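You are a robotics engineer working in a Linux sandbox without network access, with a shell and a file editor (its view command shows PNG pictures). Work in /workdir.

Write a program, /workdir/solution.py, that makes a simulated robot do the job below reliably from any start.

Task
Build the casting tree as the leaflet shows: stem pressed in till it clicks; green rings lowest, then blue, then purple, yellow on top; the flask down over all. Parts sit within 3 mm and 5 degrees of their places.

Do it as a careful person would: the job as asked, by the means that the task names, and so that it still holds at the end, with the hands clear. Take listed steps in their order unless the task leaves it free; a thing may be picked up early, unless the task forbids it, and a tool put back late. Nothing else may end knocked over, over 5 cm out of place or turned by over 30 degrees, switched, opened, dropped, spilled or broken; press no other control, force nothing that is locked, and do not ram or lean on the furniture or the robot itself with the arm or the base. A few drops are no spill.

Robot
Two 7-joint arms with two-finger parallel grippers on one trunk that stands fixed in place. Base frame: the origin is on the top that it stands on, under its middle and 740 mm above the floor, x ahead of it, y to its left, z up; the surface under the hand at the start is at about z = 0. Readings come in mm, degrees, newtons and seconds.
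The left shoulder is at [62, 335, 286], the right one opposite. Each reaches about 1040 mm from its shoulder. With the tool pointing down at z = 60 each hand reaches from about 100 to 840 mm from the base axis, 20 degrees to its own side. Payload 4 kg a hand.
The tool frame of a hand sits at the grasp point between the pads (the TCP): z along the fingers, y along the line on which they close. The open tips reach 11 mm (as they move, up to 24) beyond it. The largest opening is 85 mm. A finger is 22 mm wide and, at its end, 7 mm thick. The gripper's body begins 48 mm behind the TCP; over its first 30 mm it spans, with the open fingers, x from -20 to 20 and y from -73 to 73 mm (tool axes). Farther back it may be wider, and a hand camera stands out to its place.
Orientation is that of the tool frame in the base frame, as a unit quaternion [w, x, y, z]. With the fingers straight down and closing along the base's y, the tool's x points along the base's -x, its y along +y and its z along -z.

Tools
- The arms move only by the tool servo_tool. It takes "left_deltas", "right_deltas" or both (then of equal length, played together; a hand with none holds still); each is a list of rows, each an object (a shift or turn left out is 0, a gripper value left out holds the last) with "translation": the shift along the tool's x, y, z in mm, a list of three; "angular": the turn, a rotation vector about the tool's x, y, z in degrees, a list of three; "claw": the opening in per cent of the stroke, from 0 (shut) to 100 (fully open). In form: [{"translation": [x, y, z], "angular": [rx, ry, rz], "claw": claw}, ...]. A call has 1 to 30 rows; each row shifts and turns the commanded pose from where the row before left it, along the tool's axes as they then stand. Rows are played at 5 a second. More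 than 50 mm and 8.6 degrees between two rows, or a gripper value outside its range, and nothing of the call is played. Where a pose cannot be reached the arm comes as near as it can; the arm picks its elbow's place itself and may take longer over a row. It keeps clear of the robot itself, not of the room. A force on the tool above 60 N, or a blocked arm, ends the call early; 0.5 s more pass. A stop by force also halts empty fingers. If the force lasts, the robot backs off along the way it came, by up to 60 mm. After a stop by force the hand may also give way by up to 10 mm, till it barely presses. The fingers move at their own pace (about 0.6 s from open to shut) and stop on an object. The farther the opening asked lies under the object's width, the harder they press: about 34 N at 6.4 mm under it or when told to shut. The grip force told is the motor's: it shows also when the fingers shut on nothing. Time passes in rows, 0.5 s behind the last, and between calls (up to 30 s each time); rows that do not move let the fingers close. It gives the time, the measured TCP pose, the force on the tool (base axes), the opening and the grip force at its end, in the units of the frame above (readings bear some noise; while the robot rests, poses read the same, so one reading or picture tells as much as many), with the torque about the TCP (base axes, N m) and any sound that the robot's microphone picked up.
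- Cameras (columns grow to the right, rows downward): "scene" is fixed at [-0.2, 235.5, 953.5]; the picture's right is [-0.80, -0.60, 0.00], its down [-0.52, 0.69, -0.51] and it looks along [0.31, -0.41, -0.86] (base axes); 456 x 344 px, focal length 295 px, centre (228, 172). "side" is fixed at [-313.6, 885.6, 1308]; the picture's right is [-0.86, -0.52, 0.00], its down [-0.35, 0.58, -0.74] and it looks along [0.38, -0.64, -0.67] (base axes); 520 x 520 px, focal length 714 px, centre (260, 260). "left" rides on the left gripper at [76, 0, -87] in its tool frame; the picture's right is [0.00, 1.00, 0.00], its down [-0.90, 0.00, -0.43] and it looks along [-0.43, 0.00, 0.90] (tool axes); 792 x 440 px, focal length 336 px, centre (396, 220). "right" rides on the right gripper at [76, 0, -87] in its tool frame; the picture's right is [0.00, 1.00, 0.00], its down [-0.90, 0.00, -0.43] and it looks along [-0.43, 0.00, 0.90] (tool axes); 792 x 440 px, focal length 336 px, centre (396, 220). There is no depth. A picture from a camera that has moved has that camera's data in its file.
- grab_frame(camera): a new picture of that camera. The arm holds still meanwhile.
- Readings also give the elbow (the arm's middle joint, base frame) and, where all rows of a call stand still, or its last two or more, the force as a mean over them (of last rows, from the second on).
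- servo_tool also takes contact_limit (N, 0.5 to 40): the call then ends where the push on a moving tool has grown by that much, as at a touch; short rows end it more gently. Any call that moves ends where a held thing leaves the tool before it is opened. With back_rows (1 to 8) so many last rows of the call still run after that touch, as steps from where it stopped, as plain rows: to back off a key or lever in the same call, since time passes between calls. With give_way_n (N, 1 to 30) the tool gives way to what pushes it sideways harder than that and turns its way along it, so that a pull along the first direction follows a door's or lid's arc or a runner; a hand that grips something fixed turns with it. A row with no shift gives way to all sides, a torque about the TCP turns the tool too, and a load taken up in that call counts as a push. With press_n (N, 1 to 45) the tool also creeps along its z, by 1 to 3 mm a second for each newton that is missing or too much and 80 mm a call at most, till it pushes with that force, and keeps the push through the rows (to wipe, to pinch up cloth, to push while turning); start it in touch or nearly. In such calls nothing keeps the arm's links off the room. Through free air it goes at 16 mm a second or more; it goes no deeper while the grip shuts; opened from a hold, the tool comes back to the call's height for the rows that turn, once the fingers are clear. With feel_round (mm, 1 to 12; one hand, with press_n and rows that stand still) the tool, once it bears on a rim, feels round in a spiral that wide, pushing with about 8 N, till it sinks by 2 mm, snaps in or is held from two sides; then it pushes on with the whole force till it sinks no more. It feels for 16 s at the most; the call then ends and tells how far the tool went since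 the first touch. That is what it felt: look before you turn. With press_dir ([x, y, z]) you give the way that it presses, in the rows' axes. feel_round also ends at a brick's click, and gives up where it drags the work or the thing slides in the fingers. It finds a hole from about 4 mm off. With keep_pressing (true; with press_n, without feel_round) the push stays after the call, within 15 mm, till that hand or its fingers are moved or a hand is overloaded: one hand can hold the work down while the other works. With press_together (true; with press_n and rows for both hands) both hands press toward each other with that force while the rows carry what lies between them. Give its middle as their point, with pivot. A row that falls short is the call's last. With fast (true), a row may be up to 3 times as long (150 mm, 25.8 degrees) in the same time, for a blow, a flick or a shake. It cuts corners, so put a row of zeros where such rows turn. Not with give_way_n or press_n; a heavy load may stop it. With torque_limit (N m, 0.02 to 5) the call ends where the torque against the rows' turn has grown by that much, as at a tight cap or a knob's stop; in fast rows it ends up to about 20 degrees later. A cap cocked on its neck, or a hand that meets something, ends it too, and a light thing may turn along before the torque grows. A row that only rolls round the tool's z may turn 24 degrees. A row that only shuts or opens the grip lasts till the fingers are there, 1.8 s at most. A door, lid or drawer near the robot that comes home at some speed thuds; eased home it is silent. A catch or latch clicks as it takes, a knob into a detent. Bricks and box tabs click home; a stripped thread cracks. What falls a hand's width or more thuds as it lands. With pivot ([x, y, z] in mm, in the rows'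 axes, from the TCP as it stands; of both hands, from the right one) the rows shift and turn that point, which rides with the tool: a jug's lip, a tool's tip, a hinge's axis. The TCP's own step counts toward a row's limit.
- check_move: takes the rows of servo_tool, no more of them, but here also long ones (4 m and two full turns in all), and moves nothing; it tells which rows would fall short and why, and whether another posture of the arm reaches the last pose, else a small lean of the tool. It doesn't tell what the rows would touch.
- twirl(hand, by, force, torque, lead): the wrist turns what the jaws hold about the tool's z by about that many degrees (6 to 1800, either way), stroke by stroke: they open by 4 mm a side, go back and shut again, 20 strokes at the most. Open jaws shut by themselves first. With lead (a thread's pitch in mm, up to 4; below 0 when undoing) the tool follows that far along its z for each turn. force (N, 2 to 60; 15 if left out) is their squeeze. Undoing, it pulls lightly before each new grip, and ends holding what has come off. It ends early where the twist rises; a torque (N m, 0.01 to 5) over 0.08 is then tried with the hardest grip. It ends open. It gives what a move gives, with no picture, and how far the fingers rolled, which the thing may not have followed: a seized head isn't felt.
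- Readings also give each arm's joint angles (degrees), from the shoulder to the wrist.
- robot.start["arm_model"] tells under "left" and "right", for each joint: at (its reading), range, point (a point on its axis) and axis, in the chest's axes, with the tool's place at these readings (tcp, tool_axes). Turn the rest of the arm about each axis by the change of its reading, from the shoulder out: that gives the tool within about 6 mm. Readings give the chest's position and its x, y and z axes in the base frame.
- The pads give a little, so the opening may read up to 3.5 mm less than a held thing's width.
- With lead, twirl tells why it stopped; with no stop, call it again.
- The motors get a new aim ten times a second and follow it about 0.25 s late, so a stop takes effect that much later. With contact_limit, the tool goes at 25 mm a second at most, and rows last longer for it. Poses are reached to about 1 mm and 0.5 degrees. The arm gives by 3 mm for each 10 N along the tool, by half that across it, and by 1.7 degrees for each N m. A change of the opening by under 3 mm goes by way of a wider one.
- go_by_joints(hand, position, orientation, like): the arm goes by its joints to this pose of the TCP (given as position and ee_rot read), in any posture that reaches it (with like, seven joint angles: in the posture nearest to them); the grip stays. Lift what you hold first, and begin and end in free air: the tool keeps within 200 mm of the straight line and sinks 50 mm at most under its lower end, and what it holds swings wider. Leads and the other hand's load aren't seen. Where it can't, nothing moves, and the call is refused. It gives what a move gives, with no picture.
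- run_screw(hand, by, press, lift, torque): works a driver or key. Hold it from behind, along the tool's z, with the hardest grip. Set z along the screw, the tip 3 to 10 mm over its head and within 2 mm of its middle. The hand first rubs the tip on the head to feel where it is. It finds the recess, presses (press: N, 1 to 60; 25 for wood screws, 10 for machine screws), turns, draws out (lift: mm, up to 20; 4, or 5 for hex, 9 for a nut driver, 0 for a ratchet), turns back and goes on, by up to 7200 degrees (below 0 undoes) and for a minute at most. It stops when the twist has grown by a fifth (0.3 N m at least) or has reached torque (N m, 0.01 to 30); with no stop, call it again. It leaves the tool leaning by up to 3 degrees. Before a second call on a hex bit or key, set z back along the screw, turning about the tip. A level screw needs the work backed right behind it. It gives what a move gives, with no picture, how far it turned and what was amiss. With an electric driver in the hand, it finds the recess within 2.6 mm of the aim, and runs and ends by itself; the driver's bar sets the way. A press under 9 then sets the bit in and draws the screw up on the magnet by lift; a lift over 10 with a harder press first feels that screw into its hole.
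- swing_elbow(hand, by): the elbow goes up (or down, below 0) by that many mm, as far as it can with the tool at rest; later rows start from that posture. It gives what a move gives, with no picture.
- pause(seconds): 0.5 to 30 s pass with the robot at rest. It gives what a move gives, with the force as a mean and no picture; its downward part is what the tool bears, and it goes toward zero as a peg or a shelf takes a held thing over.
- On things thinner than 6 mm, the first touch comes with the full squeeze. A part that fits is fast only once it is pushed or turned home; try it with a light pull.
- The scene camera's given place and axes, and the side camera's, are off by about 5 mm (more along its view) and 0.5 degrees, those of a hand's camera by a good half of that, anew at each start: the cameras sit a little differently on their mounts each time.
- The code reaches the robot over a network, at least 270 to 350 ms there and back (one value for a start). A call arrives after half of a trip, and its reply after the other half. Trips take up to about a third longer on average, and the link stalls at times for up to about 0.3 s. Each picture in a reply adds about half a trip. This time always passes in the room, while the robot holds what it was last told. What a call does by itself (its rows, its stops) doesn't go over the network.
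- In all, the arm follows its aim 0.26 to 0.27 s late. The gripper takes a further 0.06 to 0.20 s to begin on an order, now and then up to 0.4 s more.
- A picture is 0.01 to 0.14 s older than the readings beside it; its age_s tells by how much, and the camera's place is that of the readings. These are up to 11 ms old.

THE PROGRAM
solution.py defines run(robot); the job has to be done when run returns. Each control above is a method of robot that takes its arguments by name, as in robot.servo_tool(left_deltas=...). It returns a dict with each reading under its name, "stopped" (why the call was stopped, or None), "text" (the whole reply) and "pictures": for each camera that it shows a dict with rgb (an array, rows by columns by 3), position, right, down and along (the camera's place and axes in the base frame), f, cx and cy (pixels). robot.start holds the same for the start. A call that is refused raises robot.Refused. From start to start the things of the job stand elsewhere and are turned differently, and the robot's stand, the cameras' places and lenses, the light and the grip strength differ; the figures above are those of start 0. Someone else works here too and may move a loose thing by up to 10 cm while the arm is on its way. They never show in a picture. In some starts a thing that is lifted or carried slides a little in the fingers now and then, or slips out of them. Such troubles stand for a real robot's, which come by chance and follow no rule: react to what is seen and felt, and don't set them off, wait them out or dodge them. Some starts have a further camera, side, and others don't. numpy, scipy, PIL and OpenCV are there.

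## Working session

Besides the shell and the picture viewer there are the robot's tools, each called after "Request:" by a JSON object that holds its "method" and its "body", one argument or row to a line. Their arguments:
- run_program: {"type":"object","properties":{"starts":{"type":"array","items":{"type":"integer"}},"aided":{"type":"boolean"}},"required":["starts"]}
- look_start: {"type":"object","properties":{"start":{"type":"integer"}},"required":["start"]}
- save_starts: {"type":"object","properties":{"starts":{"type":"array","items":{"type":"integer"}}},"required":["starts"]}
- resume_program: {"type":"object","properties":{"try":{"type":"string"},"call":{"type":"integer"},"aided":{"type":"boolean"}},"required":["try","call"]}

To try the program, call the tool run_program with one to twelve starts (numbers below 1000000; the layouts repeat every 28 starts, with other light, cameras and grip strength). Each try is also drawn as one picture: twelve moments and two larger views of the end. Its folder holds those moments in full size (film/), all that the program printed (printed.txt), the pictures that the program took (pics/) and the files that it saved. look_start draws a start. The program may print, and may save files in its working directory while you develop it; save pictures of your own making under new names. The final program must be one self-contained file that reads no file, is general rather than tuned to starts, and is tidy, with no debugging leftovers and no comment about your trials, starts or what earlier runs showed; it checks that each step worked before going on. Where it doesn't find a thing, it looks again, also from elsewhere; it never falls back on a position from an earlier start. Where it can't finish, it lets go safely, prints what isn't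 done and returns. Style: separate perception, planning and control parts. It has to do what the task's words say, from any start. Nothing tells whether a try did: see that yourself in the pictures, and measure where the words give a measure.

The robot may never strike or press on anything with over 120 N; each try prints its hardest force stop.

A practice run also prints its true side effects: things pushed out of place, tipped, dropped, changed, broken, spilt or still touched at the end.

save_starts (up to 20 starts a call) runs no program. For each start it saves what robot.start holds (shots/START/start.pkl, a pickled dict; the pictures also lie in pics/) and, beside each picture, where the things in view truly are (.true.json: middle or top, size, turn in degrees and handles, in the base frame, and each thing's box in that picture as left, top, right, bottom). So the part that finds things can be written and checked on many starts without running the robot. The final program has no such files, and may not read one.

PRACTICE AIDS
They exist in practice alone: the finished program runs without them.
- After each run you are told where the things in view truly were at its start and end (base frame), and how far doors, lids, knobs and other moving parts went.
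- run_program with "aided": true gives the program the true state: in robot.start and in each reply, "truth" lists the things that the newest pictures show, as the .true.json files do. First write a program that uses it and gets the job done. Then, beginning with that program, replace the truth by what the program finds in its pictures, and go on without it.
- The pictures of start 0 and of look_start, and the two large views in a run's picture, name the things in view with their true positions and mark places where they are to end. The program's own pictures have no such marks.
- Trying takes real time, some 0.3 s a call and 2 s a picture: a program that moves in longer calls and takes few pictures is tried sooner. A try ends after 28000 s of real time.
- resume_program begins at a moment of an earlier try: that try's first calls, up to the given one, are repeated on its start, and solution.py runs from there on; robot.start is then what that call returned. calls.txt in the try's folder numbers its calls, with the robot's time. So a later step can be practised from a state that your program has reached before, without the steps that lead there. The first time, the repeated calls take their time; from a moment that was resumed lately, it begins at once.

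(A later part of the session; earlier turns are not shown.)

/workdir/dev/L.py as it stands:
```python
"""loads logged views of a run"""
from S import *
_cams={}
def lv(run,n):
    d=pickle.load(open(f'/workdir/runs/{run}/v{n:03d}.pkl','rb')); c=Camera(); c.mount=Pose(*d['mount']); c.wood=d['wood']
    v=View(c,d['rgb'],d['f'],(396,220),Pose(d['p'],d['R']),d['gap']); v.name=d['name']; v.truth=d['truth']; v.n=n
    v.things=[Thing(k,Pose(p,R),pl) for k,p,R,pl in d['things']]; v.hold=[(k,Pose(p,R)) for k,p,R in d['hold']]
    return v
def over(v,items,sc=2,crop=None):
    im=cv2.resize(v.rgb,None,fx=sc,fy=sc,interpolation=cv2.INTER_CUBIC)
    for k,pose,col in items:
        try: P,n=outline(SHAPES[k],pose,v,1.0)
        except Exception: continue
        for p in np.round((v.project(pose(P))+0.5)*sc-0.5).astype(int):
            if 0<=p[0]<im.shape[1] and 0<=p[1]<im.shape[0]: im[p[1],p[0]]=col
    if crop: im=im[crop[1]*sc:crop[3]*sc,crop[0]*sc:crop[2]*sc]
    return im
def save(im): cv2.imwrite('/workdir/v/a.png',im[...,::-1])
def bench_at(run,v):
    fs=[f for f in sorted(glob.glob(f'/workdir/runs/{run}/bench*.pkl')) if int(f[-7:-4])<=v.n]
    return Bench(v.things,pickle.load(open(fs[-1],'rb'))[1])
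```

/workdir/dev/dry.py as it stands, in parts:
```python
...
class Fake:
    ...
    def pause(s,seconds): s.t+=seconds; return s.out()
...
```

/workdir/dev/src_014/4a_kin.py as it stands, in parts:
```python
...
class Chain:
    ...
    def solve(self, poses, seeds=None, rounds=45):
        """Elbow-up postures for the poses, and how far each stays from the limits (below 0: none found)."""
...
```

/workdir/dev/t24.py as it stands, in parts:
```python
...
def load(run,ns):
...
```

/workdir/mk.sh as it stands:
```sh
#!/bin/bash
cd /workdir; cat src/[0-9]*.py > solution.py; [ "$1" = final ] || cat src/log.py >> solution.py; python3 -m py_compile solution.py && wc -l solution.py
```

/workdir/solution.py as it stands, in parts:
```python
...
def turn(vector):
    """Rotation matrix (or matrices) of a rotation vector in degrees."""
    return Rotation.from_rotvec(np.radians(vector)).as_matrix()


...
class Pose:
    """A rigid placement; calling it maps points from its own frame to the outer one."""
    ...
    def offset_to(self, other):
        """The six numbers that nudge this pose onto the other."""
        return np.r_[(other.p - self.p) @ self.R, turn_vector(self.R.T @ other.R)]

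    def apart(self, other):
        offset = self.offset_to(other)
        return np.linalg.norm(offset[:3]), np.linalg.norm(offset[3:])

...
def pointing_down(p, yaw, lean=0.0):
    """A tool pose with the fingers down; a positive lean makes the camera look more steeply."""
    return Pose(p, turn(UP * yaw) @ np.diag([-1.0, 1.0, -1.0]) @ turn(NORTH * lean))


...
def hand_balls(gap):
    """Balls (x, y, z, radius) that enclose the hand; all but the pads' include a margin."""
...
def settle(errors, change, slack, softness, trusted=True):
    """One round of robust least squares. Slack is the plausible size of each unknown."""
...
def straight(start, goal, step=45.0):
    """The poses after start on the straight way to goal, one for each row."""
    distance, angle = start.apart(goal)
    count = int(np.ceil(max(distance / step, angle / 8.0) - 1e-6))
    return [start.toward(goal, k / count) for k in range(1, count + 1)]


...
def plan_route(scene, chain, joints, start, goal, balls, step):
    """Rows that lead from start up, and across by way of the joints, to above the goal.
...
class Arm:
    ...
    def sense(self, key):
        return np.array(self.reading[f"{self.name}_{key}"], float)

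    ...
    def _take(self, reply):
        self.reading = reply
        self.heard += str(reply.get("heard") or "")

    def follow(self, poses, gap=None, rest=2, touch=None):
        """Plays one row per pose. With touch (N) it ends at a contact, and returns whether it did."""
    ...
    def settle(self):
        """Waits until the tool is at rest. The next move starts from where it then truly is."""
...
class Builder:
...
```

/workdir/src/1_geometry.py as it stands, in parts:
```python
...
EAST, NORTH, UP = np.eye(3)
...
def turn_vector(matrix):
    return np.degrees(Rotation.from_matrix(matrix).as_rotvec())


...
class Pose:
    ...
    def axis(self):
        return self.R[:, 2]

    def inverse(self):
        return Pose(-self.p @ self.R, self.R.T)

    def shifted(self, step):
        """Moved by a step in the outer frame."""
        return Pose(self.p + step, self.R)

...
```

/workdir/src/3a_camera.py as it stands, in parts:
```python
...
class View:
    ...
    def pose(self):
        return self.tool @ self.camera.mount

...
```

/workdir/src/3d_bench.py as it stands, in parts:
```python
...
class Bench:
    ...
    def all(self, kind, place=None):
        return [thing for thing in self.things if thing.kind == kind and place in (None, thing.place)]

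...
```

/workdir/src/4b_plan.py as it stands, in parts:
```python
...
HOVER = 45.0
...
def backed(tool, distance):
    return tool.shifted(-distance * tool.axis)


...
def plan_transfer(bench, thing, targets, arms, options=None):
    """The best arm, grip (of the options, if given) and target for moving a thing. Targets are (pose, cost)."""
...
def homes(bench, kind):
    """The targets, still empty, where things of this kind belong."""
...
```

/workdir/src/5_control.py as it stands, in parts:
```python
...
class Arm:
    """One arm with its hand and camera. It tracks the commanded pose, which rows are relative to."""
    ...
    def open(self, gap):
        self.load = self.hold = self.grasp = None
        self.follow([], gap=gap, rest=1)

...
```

```bash
cd /workdir && export OMP_NUM_THREADS=1 OPENBLAS_NUM_THREADS=1 && ./mk.sh && cat dev/S.py && cd dev && cat > t30.py <<'E'
from L import *
for run in ('016_start0','016_start7'):
    v=lv(run,63); b=bench_at(run,v); st=pickle.load(open(f'/workdir/runs/{run}/start.pkl','rb'))
    class R: start=st
    arms=[Arm(R,'right'),Arm(R,'left')]
    for t in b.things:
        if t.place=='held': t.place='built'
    print([(t.kind,t.place) for t in b.things if t.kind=='purple'])
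    for t in b.all('purple','loose'):
      for a in arms:
        p=plan_transfer(b,t,homes(b,'purple'),[a])
        if not p: print(run,t.pose.p.round(),a.name,None); continue
        tool=backed(p.grip.pose@p.grip.hold.inverse(),HOVER); q,s=a.chain.solve([tool,tool.shifted(UP*110),p.target@p.grip.hold.inverse()])
        print(run,t.pose.p.round(),a.name,round(p.cost,1),'hold',p.grip.hold.p,p.grip.hold.axis.round(2),'to',p.target.p.round(),'tool',tool.p.round(1).tolist(),turn_vector(tool.R).round(2).tolist(),'\n',q.round(),s.round())
E
python3 t30.py
```

```text
1717 solution.py
"""loads the source parts and survey data"""
import glob,pickle,sys,time,os
import numpy as np
np.set_printoptions(suppress=True,precision=2,linewidth=170)
for _f in sorted(glob.glob('/workdir/src/[0-9]*.py')): exec(compile(open(_f).read(),_f,'exec'))
from sv import sheet
STARTS=(2,3,6,7,8,10,11,12,18,23,25,27)
def survey(s,cal=True):
    d=pickle.load(open(f'/workdir/runs/013_start{s}/survey.pkl','rb')); cams={n:Camera() for n in('left','right')}; V=[]; T={}
    for v in d['views']:
        w=View(cams[v['name']],v['rgb'],v['f'],(396,220),Pose(v['p'],v['R']),v['gap']); w.name=v['name']; V.append(w)
        for t in v['truth']: T[(t['name'],tuple(np.round(np.array(t['centre'])/6)))]=t
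    fn=f'/workdir/dev/cal{s}.pkl'
    if cal and os.path.exists(fn):
        for n,(p,R,w) in pickle.load(open(fn,'rb')).items(): cams[n].mount=Pose(p,R); cams[n].wood=w
    else:
        for n in cams: calibrate([v for v in V if v.name==n])
        pickle.dump({n:(c.mount.p,c.mount.R,c.wood) for n,c in cams.items()},open(fn,'wb'))
    return V,list(T.values()),d['start']
KIND={'signet ring pattern':'green','plain band pattern':'blue','claw ring pattern':'purple','crest ring pattern':'yellow','wax stem':'stem','casting flask':'flask'}
def tpose(t):
    k=KIND[t['name']]; c=np.array(t['centre']); R=turn(UP*t['yaw'])@turn(EAST*t['tilt'])
    up={'stem':51.5,'flask':76}.get(k,9 if k!='blue' else 10)
    return k,Pose(c+R[:,2]*up,R)
def draw(v,shape,pose,sc=4,pad=12,col=(0,255,0),size=None):
    uv=v.project(pose(shape.corners)); lo=np.floor(uv.min(0)-pad).astype(int); hi=(uv.max(0)+pad).astype(int)
    if size: sc=size/max(hi-lo); c=(lo+hi)/2; lo=c-size/sc/2; W=(size,size)
    else: W=tuple(((hi-lo)*sc).astype(int))
    im=cv2.warpAffine(v.rgb,np.array([[sc,0,-lo[0]*sc],[0,sc,-lo[1]*sc]],float),W,flags=cv2.INTER_CUBIC)
    P,n=outline(shape,pose,v,1.0)
    for p in np.round((v.project(pose(P))-lo)*sc).astype(int):
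        if 0<=p[0]<im.shape[1] and 0<=p[1]<im.shape[0]: im[p[1],p[0]]=col
    return im
def old(f,name,_c={}):
    """a start-0 close-up"""
    d=pickle.load(open('/workdir/runs/'+f+'.pkl','rb')); L=d['last']
    if name not in _c:
        _c[name]=Camera()
        fs=sorted(glob.glob(f'/workdir/runs/007_start0/{name[0]}[0-9]*.pkl')); vs=[]
        for g in fs[:8]:
            e=pickle.load(open(g,'rb')); vs.append(_c[name].view(e['pic'],np.array(e['last'][name+'_position']),e['last'][name+'_finger_gap']))
        calibrate(vs); print(name,CAMERA_MOUNT.offset_to(_c[name].mount),_c[name].wood)
    v=_c[name].view(d['pic'],np.array(L[name+'_position']),L[name+'_finger_gap']); v.truth=d['reply'].get('truth'); return v
[('purple', 'built'), ('purple', 'built'), ('purple', 'loose'), ('purple', 'built')]
016_start0 [ 292. -396.   35.] right 6.3 hold [ 4.   0.  18.5] [-0.37 -0.   -0.93] to [ 329. -171.  149.] tool [312.1, -397.5, 95.2] [-175.51, 9.27, 34.32] 
 [[-11.  30.   1. 118.   2.  54.   5.]
 [-12.  18.   1. 110.   2.  74.   5.]
 [  8.   3. -14. 140. -20.  22.  43.]] [27. 35.  5.]
016_start0 [ 292. -396.   35.] left 5.3 hold [ 0.  0. 17.] [-0.53 -0.   -0.85] to [ 329. -171.  149.] tool [259.4, -392.0, 87.6] [7.67, 147.95, -2.52] 
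 [[  87.   71.    1.   32.   32.   74.   91.]
 [  87.   68.    1.   18.   30.   88.  100.]
 [  71.   44.    9.   67.    2.   72. -112.]] [30. 16. 45.]
[('purple', 'built'), ('purple', 'loose'), ('purple', 'loose'), ('purple', 'built')]
016_start7 [ 229. -283.   35.] right None
016_start7 [ 229. -283.   35.] left 6.3 hold [ 4.   0.  18.5] [-0.37 -0.   -0.93] to [279.  21. 147.] tool [209.4, -282.7, 95.1] [3.98, 158.26, -0.47] 
 [[ 86.  53.  -1.  67.  25.  61.  84.]
 [ 86.  47.  -1.  59.  23.  74.  90.]
 [ 62.  10.   4. 131.  10.  21. -21.]] [56. 43. 14.]
016_start7 [ 225. -242.   34.] right None
016_start7 [ 225. -242.   34.] left 5.3 hold [ 0.  0. 19.] [-0.37 -0.   -0.93] to [279.  21. 147.] tool [201.2, -246.1, 93.9] [-12.98, 157.76, 2.94] 
 [[ 87.  52.   0.  70.  24.  63.  71.]
 [ 87.  45.  -1.  62.  23.  77.  77.]
 [ 62.  10.   4. 131.   9.  21. -21.]] [54. 40. 14.]
```

```bash
cd /workdir && cat src/[0-9]*.py > solution.py && cat >> solution.py <<'E'

np.set_printoptions(suppress=True, precision=1, linewidth=200)
def rows_of(aim, poses):
    track=[aim]+poses
    return [{"translation": s[:3].round(4).tolist(), "angular": s[3:].round(4).tolist()} for s in (a.offset_to(b) for a,b in zip(track,track[1:]))]
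def run(robot):
    b=Builder(robot); R,L=b.arms
    b.park(R); b.park(L)
    for goal in (Pose([201.2, -246.1, 215],turn([-12.98, 157.76, 2.94])), Pose([259.4, -392.0, 215],turn([7.67, 147.95, -2.52]))):
        rows=plan_route(None,L.chain,L.joints,L.aim,goal,hand_balls(31),45)
        rows=rows+straight(rows[-1],goal)
        print(len(rows),'from',L.joints)
        r=robot.check_move(left_deltas=rows_of(L.aim,rows[::2]+rows[-1:]))
        print({k:v for k,v in r.items() if k!='pictures'} if isinstance(r,dict) else r)
        for k in range(0,len(rows),6):
            L.follow(rows[k:k+6],rest=1); want=L.aim; L._take(robot.pause(seconds=1.0))
            print(want.p,np.array(want.apart(L.pose)),L.joints,L.sense('elbow'),L.chain.solve([want])[0])
        print(L.reading['text'][:300])
        L.settle()
        park=pointing_down([330, 510, 380], -90)
        t=L.reading['time']
        try:
            q=L.chain.solve([park])[0][0]; x,y,z,w=Rotation.from_matrix(park.R).as_quat()
            L._take(robot.go_by_joints(hand='left',position=park.p.tolist(),orientation=[w,x,y,z],like=q.tolist())); L.settle()
            print('joints ok',L.reading['time']-t,L.joints,q)
        except robot.Refused as e: print('refused',e)
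E
```

```text
(no output)
```

Request:
{"method": "run_program", "body": {
  "starts": [7],
  "aided": true
}}

```text
start 7: the program crashed; ended at 64 s after 25 calls; force stops 0; side effects: none; picture: runs/017_start7/film.png
truly, at the start (base frame, mm): signet ring pattern middle [225.0, 191.0, 26.0], turned -83.0 degrees; signet ring pattern middle [234.0, 150.0, 26.0], turned -75.0 degrees; signet ring pattern middle [243.0, 109.0, 26.0], turned -87.0 degrees; plain band pattern middle [261.0, 242.0, 25.0], turned -71.0 degrees; plain band pattern middle [270.0, 201.0, 25.0], turned -83.0 degrees; plain band pattern middle [279.0, 160.0, 25.0], turned -75.0 degrees; plain band pattern middle [288.0, 119.0, 25.0], turned -87.0 degrees; claw ring pattern middle [215.0, -159.0, 26.0], turned -77.0 degrees; claw ring pattern middle [219.0, -200.0, 26.0], turned -89.0 degrees; claw ring pattern middle [224.0, -242.0, 26.0], turned -81.0 degrees; claw ring pattern middle [229.0, -284.0, 26.0], turned -93.0 degrees; crest ring pattern middle [42.0, -136.0, 4.0], turned -105.0 degrees; casting flask middle [385.0, -258.0, 76.0], turned 157.0 degrees; wax stem middle [387.0, -40.0, 58.0], turned 176.0 degrees; casting tree leaflet middle [546.0, 133.0, 133.0], turned -91.0 degrees; thumb nut middle [434.0, 465.0, 8.0], turned 90.0 degrees
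truly, at the end (base frame, mm): signet ring pattern middle [234.0, 150.0, 26.0], turned -75.0 degrees; signet ring pattern middle [243.0, 109.0, 26.0], turned -87.0 degrees; plain band pattern middle [261.0, 242.0, 25.0], turned -71.0 degrees; plain band pattern middle [270.0, 201.0, 25.0], turned -83.0 degrees; plain band pattern middle [279.0, 160.0, 25.0], turned -75.0 degrees; plain band pattern middle [288.0, 119.0, 25.0], turned -87.0 degrees; claw ring pattern middle [215.0, -159.0, 26.0], turned -77.0 degrees; claw ring pattern middle [219.0, -200.0, 26.0], turned -89.0 degrees; claw ring pattern middle [224.0, -242.0, 26.0], turned -81.0 degrees; claw ring pattern middle [229.0, -284.0, 26.0], turned -93.0 degrees; crest ring pattern middle [42.0, -136.0, 4.0], turned -105.0 degrees; casting flask middle [385.0, -258.0, 76.0], turned 157.0 degrees; wax stem middle [387.0, -40.0, 58.0], turned 176.0 degrees; mailer left lid wing middle [330.0, -600.0, 2.0], turned to 0.0 degrees (shut 90.0, open 0.0); window frame middle [339.0, 445.0, 6.0], turned -90.0 degrees; mailer leaflet middle [558.0, -705.0, 133.0], turned -90.0 degrees
truly, parts that move: mailer left lid wing turns from 90 (shut) to 0 (open) degrees: 0 at the start, 0 to 0 on the way, 0 at the end
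4.0], 'size': [24.0, 14.0, 44.0], 'yaw': -105.0, 'tilt': 83, 'foot_top_z': [-5.0, 14.0]}, {'name': 'casting flask', 'centre': [385.0, -258.0, 76.0], 'size': [102.0, 102.0, 152.0], 'yaw': 157.0, 'tilt': 0, 'foot_top_z': [0.0, 152.0]}, {'name': 'wax stem', 'centre': [387.0, -40.0, 58.0], 'size': [38.0, 40.0, 116.0], 'yaw': 176.0, 'tilt': 0, 'foot_top_z': [0.0, 116.0]}, {'name': 'mailer left lid wing', 'centre': [330.0, -600.0, 2.0], 'handles': [[338.0, -592.0, 2.0]], 'moves': 'turns', 'axis': [1.0, 0.0, 0.0], 'pivot': [328.0, -613.0, 2.0], 'now': 0.0, 'shut_open': [90.0, 0.0]}, {'name': 'window frame', 'centre': [339.0, 445.0, 6.0], 'size': [222.0, 86.0, 12.0], 'yaw': -90.0, 'tilt': 0, 'foot_top_z': [0.0, 12.0]}]}
[413.5 441.6 382. ] [0.8 0.3] [-45.7  10.1 -35.8  83.8   7.4  88.  -38. ] [107.4 383.1 701.3] [[-10.2   7.5   7.6  84.6   0.3  87.8 -30.3]]
[477.5 336.  377.6] [1.5 0.1] [-30.   19.7 -46.7  76.1  17.7  91.1 -21.2] [173.8 408.4 681.1] [[ 4.3 14.2  3.8 77.2  2.6 88.8 -7. ]]
[504.1 197.8 368. ] [0.8 0.1] [ -9.2  29.2 -54.3  68.5  29.5  95.7  -4. ] [257.1 369.8 655.1] [[21.4 20.9  1.1 69.7  6.2 89.9 15. ]]
[477.5  42.2 354.6] [1.2 0.1] [ 14.   37.6 -58.9  60.9  41.2 101.   15.9] [308.3 277.  621. ] [[40.6 27.7 -0.3 62.3 10.5 91.1 36.6]]
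[ 388.9 -108.4  339.1] [1.5 0.2] [ 38.3  44.7 -61.1  53.9  52.1 105.3  38.2] [292.  158.9 587.6] [[61.3 34.3 -0.3 54.9 15.3 92.5 58.3]]
[ 239.1 -227.7  322.9] [2.1 0.2] [ 64.2  49.8 -58.1  46.6  60.  107.4  63.5] [209.7  49.  562.9] [[83.  40.9  0.7 47.5 20.  94.  80.3]]
[ 201.2 -246.1  215. ] [59.2  0.3] [ 66.5  52.5 -58.7  53.   62.  102.4  63.4] [201.8  30.2 546. ] [[86.9 44.4 -0.6 61.1 22.5 78.4 77.9]]
time: 52.4
left_position: [201.9, -244.8, 274.2]
left_ee_rot: [0.187, -0.082, 0.979, 0.017]
left_force: [-0.5, 0.3, 0.1]
left_mean force: [-0.01, -0.05, 0.07]
left_moment: [0.01, 0.02, 0.01]
left_finger_gap: 85.1
left_grip_force: 0.1
left_joint angles: [66.5, 52.5, -58.7, 53.0, 62.0, 102.4, 63.4]
le
joints ok 9.700000000000003 [-21.9   1.1  12.4  92.1  -0.2  86.8 -55.6] [-24.2   1.2  10.1  91.9  -0.2  86.9 -55.8]
Traceback (most recent call last):
  File "solution.py", line 1663, in run
    rows=rows+straight(rows[-1],goal)
                       ~~~~^^^^
TypeError: 'NoneType' object is not subscriptable
```

```bash
cd /workdir && head -c 1500 runs/017_start7/printed.txt; echo; python3 - <<'E'
import pickle
st=pickle.load(open('/workdir/runs/016_start7/start.pkl','rb'))
import numpy as np
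for n in('left','right'):
    m=st['arm_model'][n]; print(n,{k:np.round(v,2).tolist() for k,v in m.items()})
E
```

```text
41 from [-54.5   2.  -21.6  91.2   0.7  86.8 -57.2]
{'stopped': None, 'text': 'left hand would fall short: row 21, 22 (row 21: the arm would meet the other arm; short by 59.0 mm and 0.0 degrees; no clear posture reaches the last pose from here; it does with the tool turned by [-14.0, -2.0, -6.0] degrees about the base axes)', 'left hand would fall short': 'row 21, 22 (row 21: the arm would meet the other arm; short by 59.0 mm and 0.0 degrees; no clear posture reaches the last pose from here; it does with the tool turned by [-14.0, -2.0, -6.0] degrees about the base axes)', 'truth': [{'name': 'signet ring pattern', 'centre': [225.0, 191.0, 26.0], 'size': [23.0, 11.0, 44.0], 'yaw': -83.0, 'tilt': 0, 'foot_top_z': [4.0, 48.0]}, {'name': 'signet ring pattern', 'centre': [234.0, 150.0, 26.0], 'size': [23.0, 11.0, 44.0], 'yaw': -75.0, 'tilt': 0, 'foot_top_z': [4.0, 48.0]}, {'name': 'signet ring pattern', 'centre': [243.0, 109.0, 26.0], 'size': [23.0, 11.0, 44.0], 'yaw': -87.0, 'tilt': 0, 'foot_top_z': [4.0, 48.0]}, {'name': 'plain band pattern', 'centre': [261.0, 242.0, 25.0], 'size': [23.0, 7.0, 42.0], 'yaw': -71.0, 'tilt': 0, 'foot_top_z': [4.0, 46.0]}, {'name': 'plain band pattern', 'centre': [270.0, 201.0, 25.0], 'size': [23.0, 7.0, 42.0], 'yaw': -83.0, 'tilt': 0, 'foot_top_z': [4.0, 46.0]}, {'name': 'plain band pattern', 'centre': [279.0, 160.0, 25.0], 'size': [23.0, 7.0, 42.0], 'yaw': -75.0, 'tilt': 0, 'foot_top_z': [4.0, 46.0]}, {'name': 'plain band pattern', 'centre': [288.Traceback (most recent call last):
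  File "<stdin>", line 5, in <module>
    return _wrapfunc(a, 'round', decimals=decimals, out=out)
    return _wrapit(obj, method, *args, **kwds)
    result = getattr(arr, method)(*args, **kwds)
numpy._core._exceptions._UFuncOutputCastingError: Cannot cast ufunc 'multiply' output from dtype('float64') to dtype('bool') with casting rule 'same_kind'
```

```bash
cd /workdir && grep -h "judge.*blue" runs/016_start2/log.txt runs/016_start3/log.txt | cut -c1-190 | head -70; cat dev/tw.py
```

```text
[ 603.3   771]  judge 38 blue q0.82 True [ 0.5  1.  -0.3 -1.7  0.3 -0.4] TRUE d[-0.1 -0.6 -0.3] yaw179 tilt45 (mine 44.4)
[ 672.3   857]  judge 42 blue q0.82 True [ 0.   1.2 -0.3 -1.  -0.6  0.4] TRUE d[ 0.   0.1 -1. ] yaw90 tilt45 (mine 45.1)
[ 752.2   951]  judge 46 blue q0.85 True [ 0.4  1.3 -0.5 -1.2  0.8 -0.5] TRUE d[ 0.   0.1 -1.1] yaw90 tilt45 (mine 44.8)
[ 824.4  1041]  judge 50 blue q0.81 True [-0.1  1.1 -0.3 -0.9  0.6 -0.5] TRUE d[-0.3 -0.1 -0. ] yaw-1 tilt45 (mine 44.9)
[1292.7  1661]  judge 75 blue q0.31 True [ 0.3  1.2 -0.5 -0.2  0.6 -0.9] TRUE d[-0.  0. -1.] yaw89 tilt45 (mine 45.8)
[1292.7  1661]  judge 75 blue q0.30 False [ 0.2  0.9 -0.5 -0.1  0.2 -5.9] TRUE d[ 0.2 -0.9 -0.3] yaw176 tilt45 (mine 46.0)
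[1292.7  1662]  judge 75 blue q0.31 True [ 0.5  0.8 -0.8  0.   0.1 -3.2] TRUE d[ 0.4  0.2 -0.5] yaw-2 tilt45 (mine 45.9)
[1292.7  1662]  judge 75 blue q0.28 True [ 0.1  1.1 -0.8 -0.8 -0.2  0.9] TRUE d[ 0.3  0.1 -1.4] yaw90 tilt45 (mine 45.2)
[1358.2  1742]  judge 82 blue q0.79 True [ 0.1  1.4 -0.4 -1.2 -0.2 -0.1] TRUE d[ 0.2 -1.  -0.1] yaw179 tilt45 (mine 44.9)
[1405.5  1791]  judge 83 blue q0.28 True [ 0.3  1.2 -0.6  0.2  0.1 -2.5] TRUE d[-0.1  0.1 -1.1] yaw88 tilt45 (mine 46.2)
[1405.5  1792]  judge 83 blue q0.30 True [ 0.1  1.2 -0.5 -0.6 -0.1 -1.2] TRUE d[ 0.2 -1.1 -0.2] yaw179 tilt45 (mine 45.5)
[1405.5  1792]  judge 83 blue q0.24 True [ 0.6  0.8 -0.7  0.   1.5 -3.5] TRUE d[ 0.3  0.  -0.4] yaw-3 tilt45 (mine 45.9)
[1405.5  1793]  judge 83 blue q0.25 True [-0.2  1.2 -0.6  0.5 -0.9  0.8] TRUE d[ 0.4  0.3 -1. ] yaw90 tilt45 (mine 46.5)
[1723.2  2227]  judge 117 blue q0.31 True [ 0.3  1.4 -0.5 -0.4  0.4 -1.5] TRUE d[-0.1  0.1 -1. ] yaw88 tilt45 (mine 45.6)
[1723.2  2227]  judge 117 blue q0.32 False [ 0.4  0.8 -0.3  2.2  0.  14.5] TRUE d[-0. -1.  0.] yaw-169 tilt46 (mine 48.3)
[1723.2  2228]  judge 117 blue q0.31 False [ 0.3  1.1 -0.3  1.7  0.7 -5.5] TRUE d[0.1 0.2 0.2] yaw-4 tilt45 (mine 47.5)
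[1723.2  2228]  judge 117 blue q0.33 False [  0.5   0.9  -0.5   1.2   2.3 -14. ] TRUE d[ 0.3  0.1 -0.1] yaw80 tilt45 (mine 47.5)
[1796.7  2315]  judge 124 blue q0.73 True [ 0.4  1.3 -0.2 -0.2  0.1 -0.5] TRUE d[-0.1 -1.   0.1] yaw179 tilt45 (mine 45.9)
[1897.1  2438]  judge 130 blue q0.80 True [ 0.   1.6 -0.2 -1.7 -0.6  0.5] TRUE d[ 0.2  0.1 -0.8] yaw89 tilt45 (mine 44.3)
[1975.9  2513]  judge 135 blue q0.70 True [ 0.3  1.1 -0.3  0.  -0.4 -0.1] TRUE d[0.3 0.  0.1] yaw-1 tilt45 (mine 45.9)
[2022.7  2556]  judge 136 blue q0.32 False [ 0.3  1.1 -0.6  0.5  1.  -9.2] TRUE d[-1.1  0.  -0.1] yaw83 tilt45 (mine 46.6)
[2022.7  2557]  judge 136 blue q0.33 True [ 0.5  1.  -0.5  0.2  0.7 -3.4] TRUE d[ 0.  -1.1 -0.2] yaw178 tilt45 (mine 46.3)
[2022.7  2558]  judge 136 blue q0.25 True [ 0.4  1.  -0.5  0.1  1.1 -1.1] TRUE d[ 0.2  0.1 -0.1] yaw-1 tilt45 (mine 45.9)
[2022.7  2558]  judge 136 blue q0.27 True [ 0.3  1.1 -0.6 -0.6 -0.5  0.7] TRUE d[ 0.2 -0.1 -1.2] yaw89 tilt45 (mine 45.4)
[2084.9  2635]  judge 143 blue q0.85 True [-0.4  1.2 -0.7 -0.9 -0.1  0.4] TRUE d[-0.  -0.5 -1.3] yaw89 tilt45 (mine 45.1)
[2124.7  2681]  judge 144 blue q0.27 True [-0.4  1.3 -0.5  0.2 -1.2  0.6] TRUE d[-0.1 -0.3 -0.9] yaw89 tilt45 (mine 46.2)
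[2124.7  2681]  judge 144 blue q0.33 False [ 0.3  1.  -0.5 -0.3  0.2 -5.2] TRUE d[ 0.1 -0.9 -0.3] yaw176 tilt45 (mine 45.9)
[2124.7  2682]  judge 144 blue q0.27 True [ 0.4  0.8 -0.9  0.4  0.4 -1.8] TRUE d[ 0.3  0.2 -0.5] yaw-1 tilt45 (mine 46.2)
[2124.7  2683]  judge 144 blue q0.25 True [ 0.1  1.1 -0.9 -0.7 -0.3 -0.3] TRUE d[ 0.5  0.1 -1.5] yaw89 tilt45 (mine 45.3)
[2434.9  3014]  judge 177 blue q0.29 True [-0.4  1.5 -0.3  0.3 -0.7  0.8] TRUE d[-0.1 -0.5 -0.6] yaw89 tilt45 (mine 46.3)
[2434.9  3014]  judge 177 blue q0.31 False [ 0.2  0.6 -0.3  1.7 -1.2 12.8] TRUE d[-0.  -0.8 -0.2] yaw-169 tilt46 (mine 48.0)
[2434.9  3015]  judge 177 blue q0.27 True [ 0.7  1.3  0.3  0.5  1.5 -2.5] TRUE d[ 0.4 -0.3  0.7] yaw-2 tilt45 (mine 46.4)
[2434.9  3015]  judge 177 blue q0.32 False [  1.5   1.   -0.7  -1.4   1.6 -13.1] TRUE d[ 0.2 -0.  -0.5] yaw81 tilt45 (mine 44.8)
[2503.6  3082]  judge 184 blue q0.75 True [-0.5  1.5 -0.3 -1.2 -1.3  0.2] TRUE d[ 0.2 -0.5 -0.8] yaw89 tilt45 (mine 44.8)
[2538.2  3112]  judge 185 blue q0.29 True [-0.4  1.6 -0.4  0.4 -1.7  0.5] TRUE d[-0.3 -0.3 -0.6] yaw89 tilt45 (mine 46.4)
[2538.2  3112]  judge 185 blue q0.33 False [ 0.2  0.8 -0.2  1.9 -1.  14.3] TRUE d[ 0.1 -0.9  0.1] yaw-169 tilt46 (mine 48.2)
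[2538.2  3113]  judge 185 blue q0.28 True [ 0.5  1.1 -0.9 -0.1 -0.2 -3.5] TRUE d[ 0.5  0.4 -0.4] yaw-3 tilt45 (mine 45.7)
[2538.2  3113]  judge 185 blue q0.29 True [-0.5  1.3 -0.6 -0.  -0.9  2.1] TRUE d[ 0.4 -0.4 -1.1] yaw89 tilt45 (mine 46.0)
[ 616.1   822]  judge 39 blue q0.85 True [-0.2  1.1 -0.4 -0.4 -0.1 -0.8] TRUE d[-0.   0.1  0.2] yaw-90 tilt45 (mine 45.6)
[ 687.3   911]  judge 43 blue q0.86 True [ 0.2  0.8 -0.5 -0.5  0.   0.1] TRUE d[ 0.2  0.4 -0.1] yaw91 tilt45 (mine 45.5)
[ 789.0  1031]  judge 47 blue q0.86 True [ 0.4  1.2 -0.4 -1.5  0.1  0.1] TRUE d[-0.5  0.1 -0.9] yaw1 tilt45 (mine 44.4)
[ 871.0  1139]  judge 51 blue q0.83 True [-0.1  1.4 -0.5 -1.1 -0.4  0. ] TRUE d[ 0.1  0.2 -0.8] yaw-180 tilt45 (mine 45.0)
[1393.3  1798]  judge 76 blue q0.31 True [ 0.3  1.  -0.3 -0.4  0.   0. ] TRUE d[-0.5  0.2 -0.8] yaw0 tilt45 (mine 45.5)
[1393.3  1798]  judge 76 blue q0.31 True [-0.   1.5  0.  -0.7 -0.6  0.3] TRUE d[ 0.3 -0.1 -0.3] yaw-180 tilt45 (mine 45.3)
[1393.3  1799]  judge 76 blue q0.39 False [-0.   0.8 -0.2  0.6 -0.8  6.9] TRUE d[-0.7  0.3  0.3] yaw96 tilt45 (mine 46.7)
[1393.3  1800]  judge 76 blue q0.38 False [-0.2  0.8 -0.5 -0.3 -0.3 -5.4] TRUE d[ 0.9  0.  -0.1] yaw-94 tilt45 (mine 45.7)
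[1457.8  1889]  judge 83 blue q0.91 True [ 0.   0.9 -0.8 -1.   0.2 -0.9] TRUE d[-0.   0.2 -0.3] yaw90 tilt45 (mine 45.0)
[1532.8  1976]  judge 87 blue q0.89 True [ 0.2  1.1 -0.4 -1.6  0.8 -0.9] TRUE d[-0.2 -0.2  0. ] yaw-90 tilt45 (mine 44.4)
[1569.0  2018]  judge 88 blue q0.33 True [ 0.2  1.  -0.4  0.2  0.  -0.4] TRUE d[-0.4  0.1 -0.8] yaw0 tilt45 (mine 46.1)
[1569.0  2019]  judge 88 blue q0.41 True [-0.2  1.2 -0.5 -0.2  0.2  0.3] TRUE d[-0.   0.2 -0.8] yaw-180 tilt45 (mine 45.9)
[1569.0  2019]  judge 88 blue q0.44 True [ 0.   0.9 -0.2 -0.4 -0.7 -0.5] TRUE d[0.3 0.4 0.2] yaw90 tilt45 (mine 45.7)
[1569.0  2019]  judge 88 blue q0.44 True [ 0.1  0.9 -0.7 -0.8  1.6 -0.5] TRUE d[-0.   0.  -0.2] yaw-90 tilt45 (mine 45.2)
[1926.9  2476]  judge 124 blue q0.42 False [  1.1   0.8  -0.2   0.1   1.7 -13.9] TRUE d[ 0.  -0.7  0.2] yaw-8 tilt45 (mine 46.2)
[1926.9  2476]  judge 124 blue q0.41 True [-0.5  1.2 -0.5 -0.  -0.3  0.6] TRUE d[-0.3  0.2 -0.8] yaw180 tilt45 (mine 46.0)
[1926.9  2477]  judge 124 blue q0.41 False [-1.7  1.5 -0.4 -2.  -2.4 14.7] TRUE d[-0.1 -0.  -0.7] yaw99 tilt44 (mine 44.4)
[1926.9  2477]  judge 124 blue q0.46 True [-0.1  0.9 -0.3 -0.4  0.7 -1.3] TRUE d[-0.2  0.1  0.1] yaw-91 tilt45 (mine 45.6)
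[2004.2  2563]  judge 131 blue q0.82 True [ 0.2  1.2 -0.5 -1.6 -0.2  0.2] TRUE d[-0.4  0.  -0.9] yaw1 tilt45 (mine 44.4)
[2088.4  2664]  judge 135 blue q0.91 True [ 0.1  1.1 -0.5 -1.  -0.2 -0.7] TRUE d[ 0.1  0.3 -0. ] yaw90 tilt45 (mine 45.0)
[2129.4  2707]  judge 136 blue q0.34 True [ 0.2  1.  -0.3 -0.5  1.4 -0.1] TRUE d[-0.1  0.3 -0.8] yaw1 tilt45 (mine 45.4)
[2129.4  2707]  judge 136 blue q0.33 True [-0.4  1.2 -0.4  0.  -0.7  0.7] TRUE d[-0.1  0.2 -0.7] yaw180 tilt45 (mine 46.1)
[2129.4  2708]  judge 136 blue q0.40 True [ 0.1  0.8 -0.2  0.5  0.4 -0.8] TRUE d[0.3 0.2 0.2] yaw90 tilt45 (mine 46.6)
[2129.4  2708]  judge 136 blue q0.38 True [-0.1  0.8 -0.6 -0.1 -0.8 -1.5] TRUE d[-0.1 -0.1 -0.1] yaw-91 tilt45 (mine 45.9)
[2483.9  3091]  judge 172 blue q0.36 True [ 0.3  0.9 -0.4  0.2  0.6  0. ] TRUE d[-0.4  0.2 -0.8] yaw1 tilt45 (mine 46.2)
[2483.9  3092]  judge 172 blue q0.43 False [ 1.2  1.2 -0.4 -0.6  2.3 -8.8] TRUE d[-0.   0.1  0.2] yaw176 tilt45 (mine 45.7)
[2483.9  3092]  judge 172 blue q0.39 True [ 0.1  1.  -0.2 -0.5 -0.9 -1.3] TRUE d[0.2 0.4 0.2] yaw90 tilt45 (mine 45.5)
[2483.9  3093]  judge 172 blue q0.41 True [-0.2  0.8 -0.4 -0.3 -0.5 -2.8] TRUE d[-0.2 -0.1 -0. ] yaw-92 tilt45 (mine 45.6)
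[2566.1  3172]  judge 179 blue q0.82 True [ 0.   1.3 -0.5 -1.6  0.6  1. ] TRUE d[ 0.1  0.1 -0.9] yaw-180 tilt45 (mine 44.5)
[2611.9  3205]  judge 180 blue q0.30 True [ 0.3  0.8 -1.  -0.8 -0.8  0.2] TRUE d[-0.6 -0.1 -1.4] yaw1 tilt45 (mine 45.1)
[2611.9  3205]  judge 180 blue q0.34 True [ 0.2  1.3 -0.6 -0.5  0.   1. ] TRUE d[ 0.4  0.3 -0.9] yaw-180 tilt45 (mine 45.6)
[2611.9  3206]  judge 180 blue q0.39 True [-0.   0.9 -0.4  0.4  0.4 -1.2] TRUE d[0.1 0.1 0.1] yaw89 tilt45 (mine 46.5)
import pickle,glob,sys,re,numpy as np
def series(run):
    times=[float(l.split()[1]) for l in open(f'/workdir/runs/{run}/calls.txt') if 'grab_frame' in l]
    S={}
    for f,t in zip(sorted(glob.glob(f'/workdir/runs/{run}/v[0-9]*.pkl')),times):
        for x in pickle.load(open(f,'rb'))['truth'] or []:
            if 'pattern' in x['name'] and 80<x['centre'][2]<170 and 43<x['tilt']<49:
                c=np.array(x['centre']); b=np.round(c[:2]/50)*50; r=np.hypot(*(c[:2]-b))
                if r>27 or min(abs(c[2]-z) for z in (86,112.5,140))>2: continue
                a=int(round(np.degrees(np.arctan2(*(c[:2]-b)[::-1]))/45)*45)%360
                S.setdefault((int(round(c[2]/28)),a),[]).append((t,(x['yaw']-a+90+90)%180-90))
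    return S
if __name__=='__main__':
  for run in sys.argv[1:]:
    print(run)
    for k,v in sorted(series(run).items()):
        out=[];last=None
        for t,y in v:
            if last is None or (abs(y-last)>=1): out.append(f'{t:.0f}:{y:.0f}'); last=y
        print(' ','gbp'[k[0]-3],k[1],' '.join(out[:16]),f'.. {v[-1][0]:.0f}:{v[-1][1]:.0f}')
```

```bash
cd /workdir/dev && export OMP_NUM_THREADS=1 OPENBLAS_NUM_THREADS=1 && python3 tw.py 016_start2 2>&1 | cut -c1-420 | head -40
```

```text
016_start2
  g 45 303:0 528:-1 673:0 2629:3 .. 2652:3
  g 135 457:0 604:1 673:0 825:1 1483:3 1547:-1 .. 2652:-1
  g 225 528:-1 825:-2 996:-1 1073:-2 1252:-1 1331:-2 1518:0 1536:2 1830:3 .. 2652:3
  g 315 386:0 604:1 673:2 .. 2652:2
  b 0 752:0 919:-1 1358:-2 1797:-3 1858:-4 1897:-5 1945:-6 1976:-7 2085:-1 .. 2652:-1
  b 90 604:-1 1073:-3 1217:-4 1358:-1 1547:11 1797:-1 1897:-2 2060:-3 2085:-4 2231:9 2247:10 2272:11 .. 2652:11
  b 180 673:0 1536:1 1547:-10 1897:-1 2231:-9 2504:-1 .. 2652:-1
  b 270 825:-1 1073:-2 1331:-3 1547:-4 1763:-5 1858:-7 1875:-10 1976:-1 2231:-2 2504:-3 .. 2652:-3
  p 45 1073:0 1233:-1 .. 2652:-1
  p 135 996:-1 1217:0 1536:1 1565:2 1763:1 2231:0 2247:1 .. 2652:1
  p 225 1139:-1 1331:0 1358:-1 1830:0 1976:-1 2060:0 2202:-1 2247:2 .. 2652:2
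  p 315 919:0 1073:1 .. 2652:1
```

View /workdir/start0/pics/000_side.png

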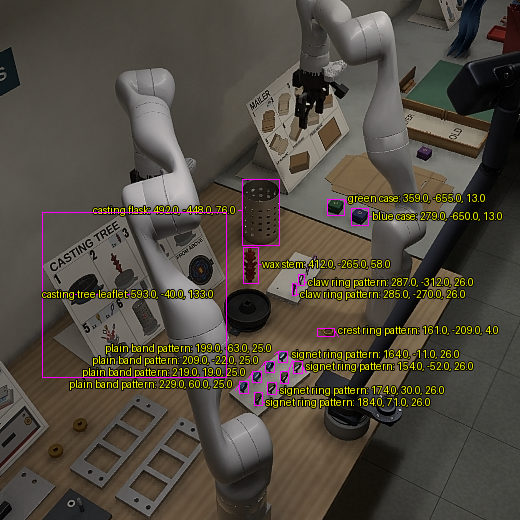

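```bash
cd /workdir && python3 - <<'E'
import pickle
st=pickle.load(open('/workdir/runs/016_start7/start.pkl','rb'))
for n in('left','right'):
    print(n,st['arm_model'][n])
E
cat start0/pics/000_side.json; cat start0/pics/000_scene.json; ls shots
```

```text
left {'at': [-50.79, 35.77, -84.55, 98.44, 36.24, 79.94, 140.17], 'range': [[-175.0, 175.0], [-126.0, 126.0], [-175.0, 175.0], [2.0, 145.0], [-175.0, 175.0], [-117.0, 117.0], [-175.0, 175.0]], 'point': [[60.0, 330.0, -128.3], [55.8, 333.4, 0.0], [128.6, 432.7, 170.7], [203.6, 523.6, 345.1], [358.6, 388.0, 312.6], [438.6, 321.1, 294.2], [438.7, 320.9, 126.7]], 'axis': [[0.0, 0.0, -1.0], [-0.7748, 0.6322, 0.0], [0.3696, 0.4529, 0.8114], [0.4371, 0.6858, -0.5819], [0.7569, -0.6299, -0.174], [0.6397, 0.7686, 0.0003], [0.0008, -0.0002, -1.0]], 'slides': [False, False, False, False, False, False, False], 'tcp': [438.8, 320.9, -15.3], 'tool_axes': [[-1.0, -0.0011, -0.0008], [-0.0011, 1.0, -0.0002], [0.0008, -0.0002, -1.0]]}
right {'at': [13.65, 9.3, -26.58, 87.4, 4.17, 84.28, 139.68], 'range': [[-175.0, 175.0], [-126.0, 126.0], [-175.0, 175.0], [2.0, 145.0], [-175.0, 175.0], [-117.0, 117.0], [-175.0, 175.0]], 'point': [[60.0, -330.0, -128.3], [61.3, -335.2, 0.0], [95.8, -333.4, 207.6], [124.8, -320.5, 415.7], [278.8, -181.4, 395.4], [359.0, -113.0, 384.9], [358.9, -112.9, 217.4]], 'axis': [[0.0, 0.0, 1.0], [-0.236, 0.9718, 0.0], [-0.1571, -0.0381, -0.9869], [-0.6401, 0.7649, 0.0723], [-0.7584, -0.6441, 0.0996], [-0.6473, 0.7622, 0.0], [0.0, 0.0, 1.0]], 'slides': [False, False, False, False, False, False, False], 'tcp': [358.9, -112.9, 75.4], 'tool_axes': [[-1.0, -0.0003, 0.0], [-0.0003, 1.0, 0.0], [0.0, 0.0, -1.0]]}
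{"position": [-313.6, 885.6, 1308.0], "right": [-0.8569, -0.5155, 0.0], "down": [-0.3461, 0.5753, -0.7411], "along": [0.3821, -0.635, -0.6714], "f": 714.3, "cx": 260.0, "cy": 260.0, "age_s": 0.122}{"position": [-0.2, 235.5, 953.5], "right": [-0.8003, -0.5996, 0.0], "down": [-0.5154, 0.6879, -0.5111], "along": [0.3064, -0.409, -0.8595], "f": 295.1, "cx": 228.0, "cy": 172.0, "age_s": 0.124}0
1
10
11
12
13
14
15
16
17
18
19
2
20
21
22
23
24
25
26
27
3
4
5
6
7
8
9
```

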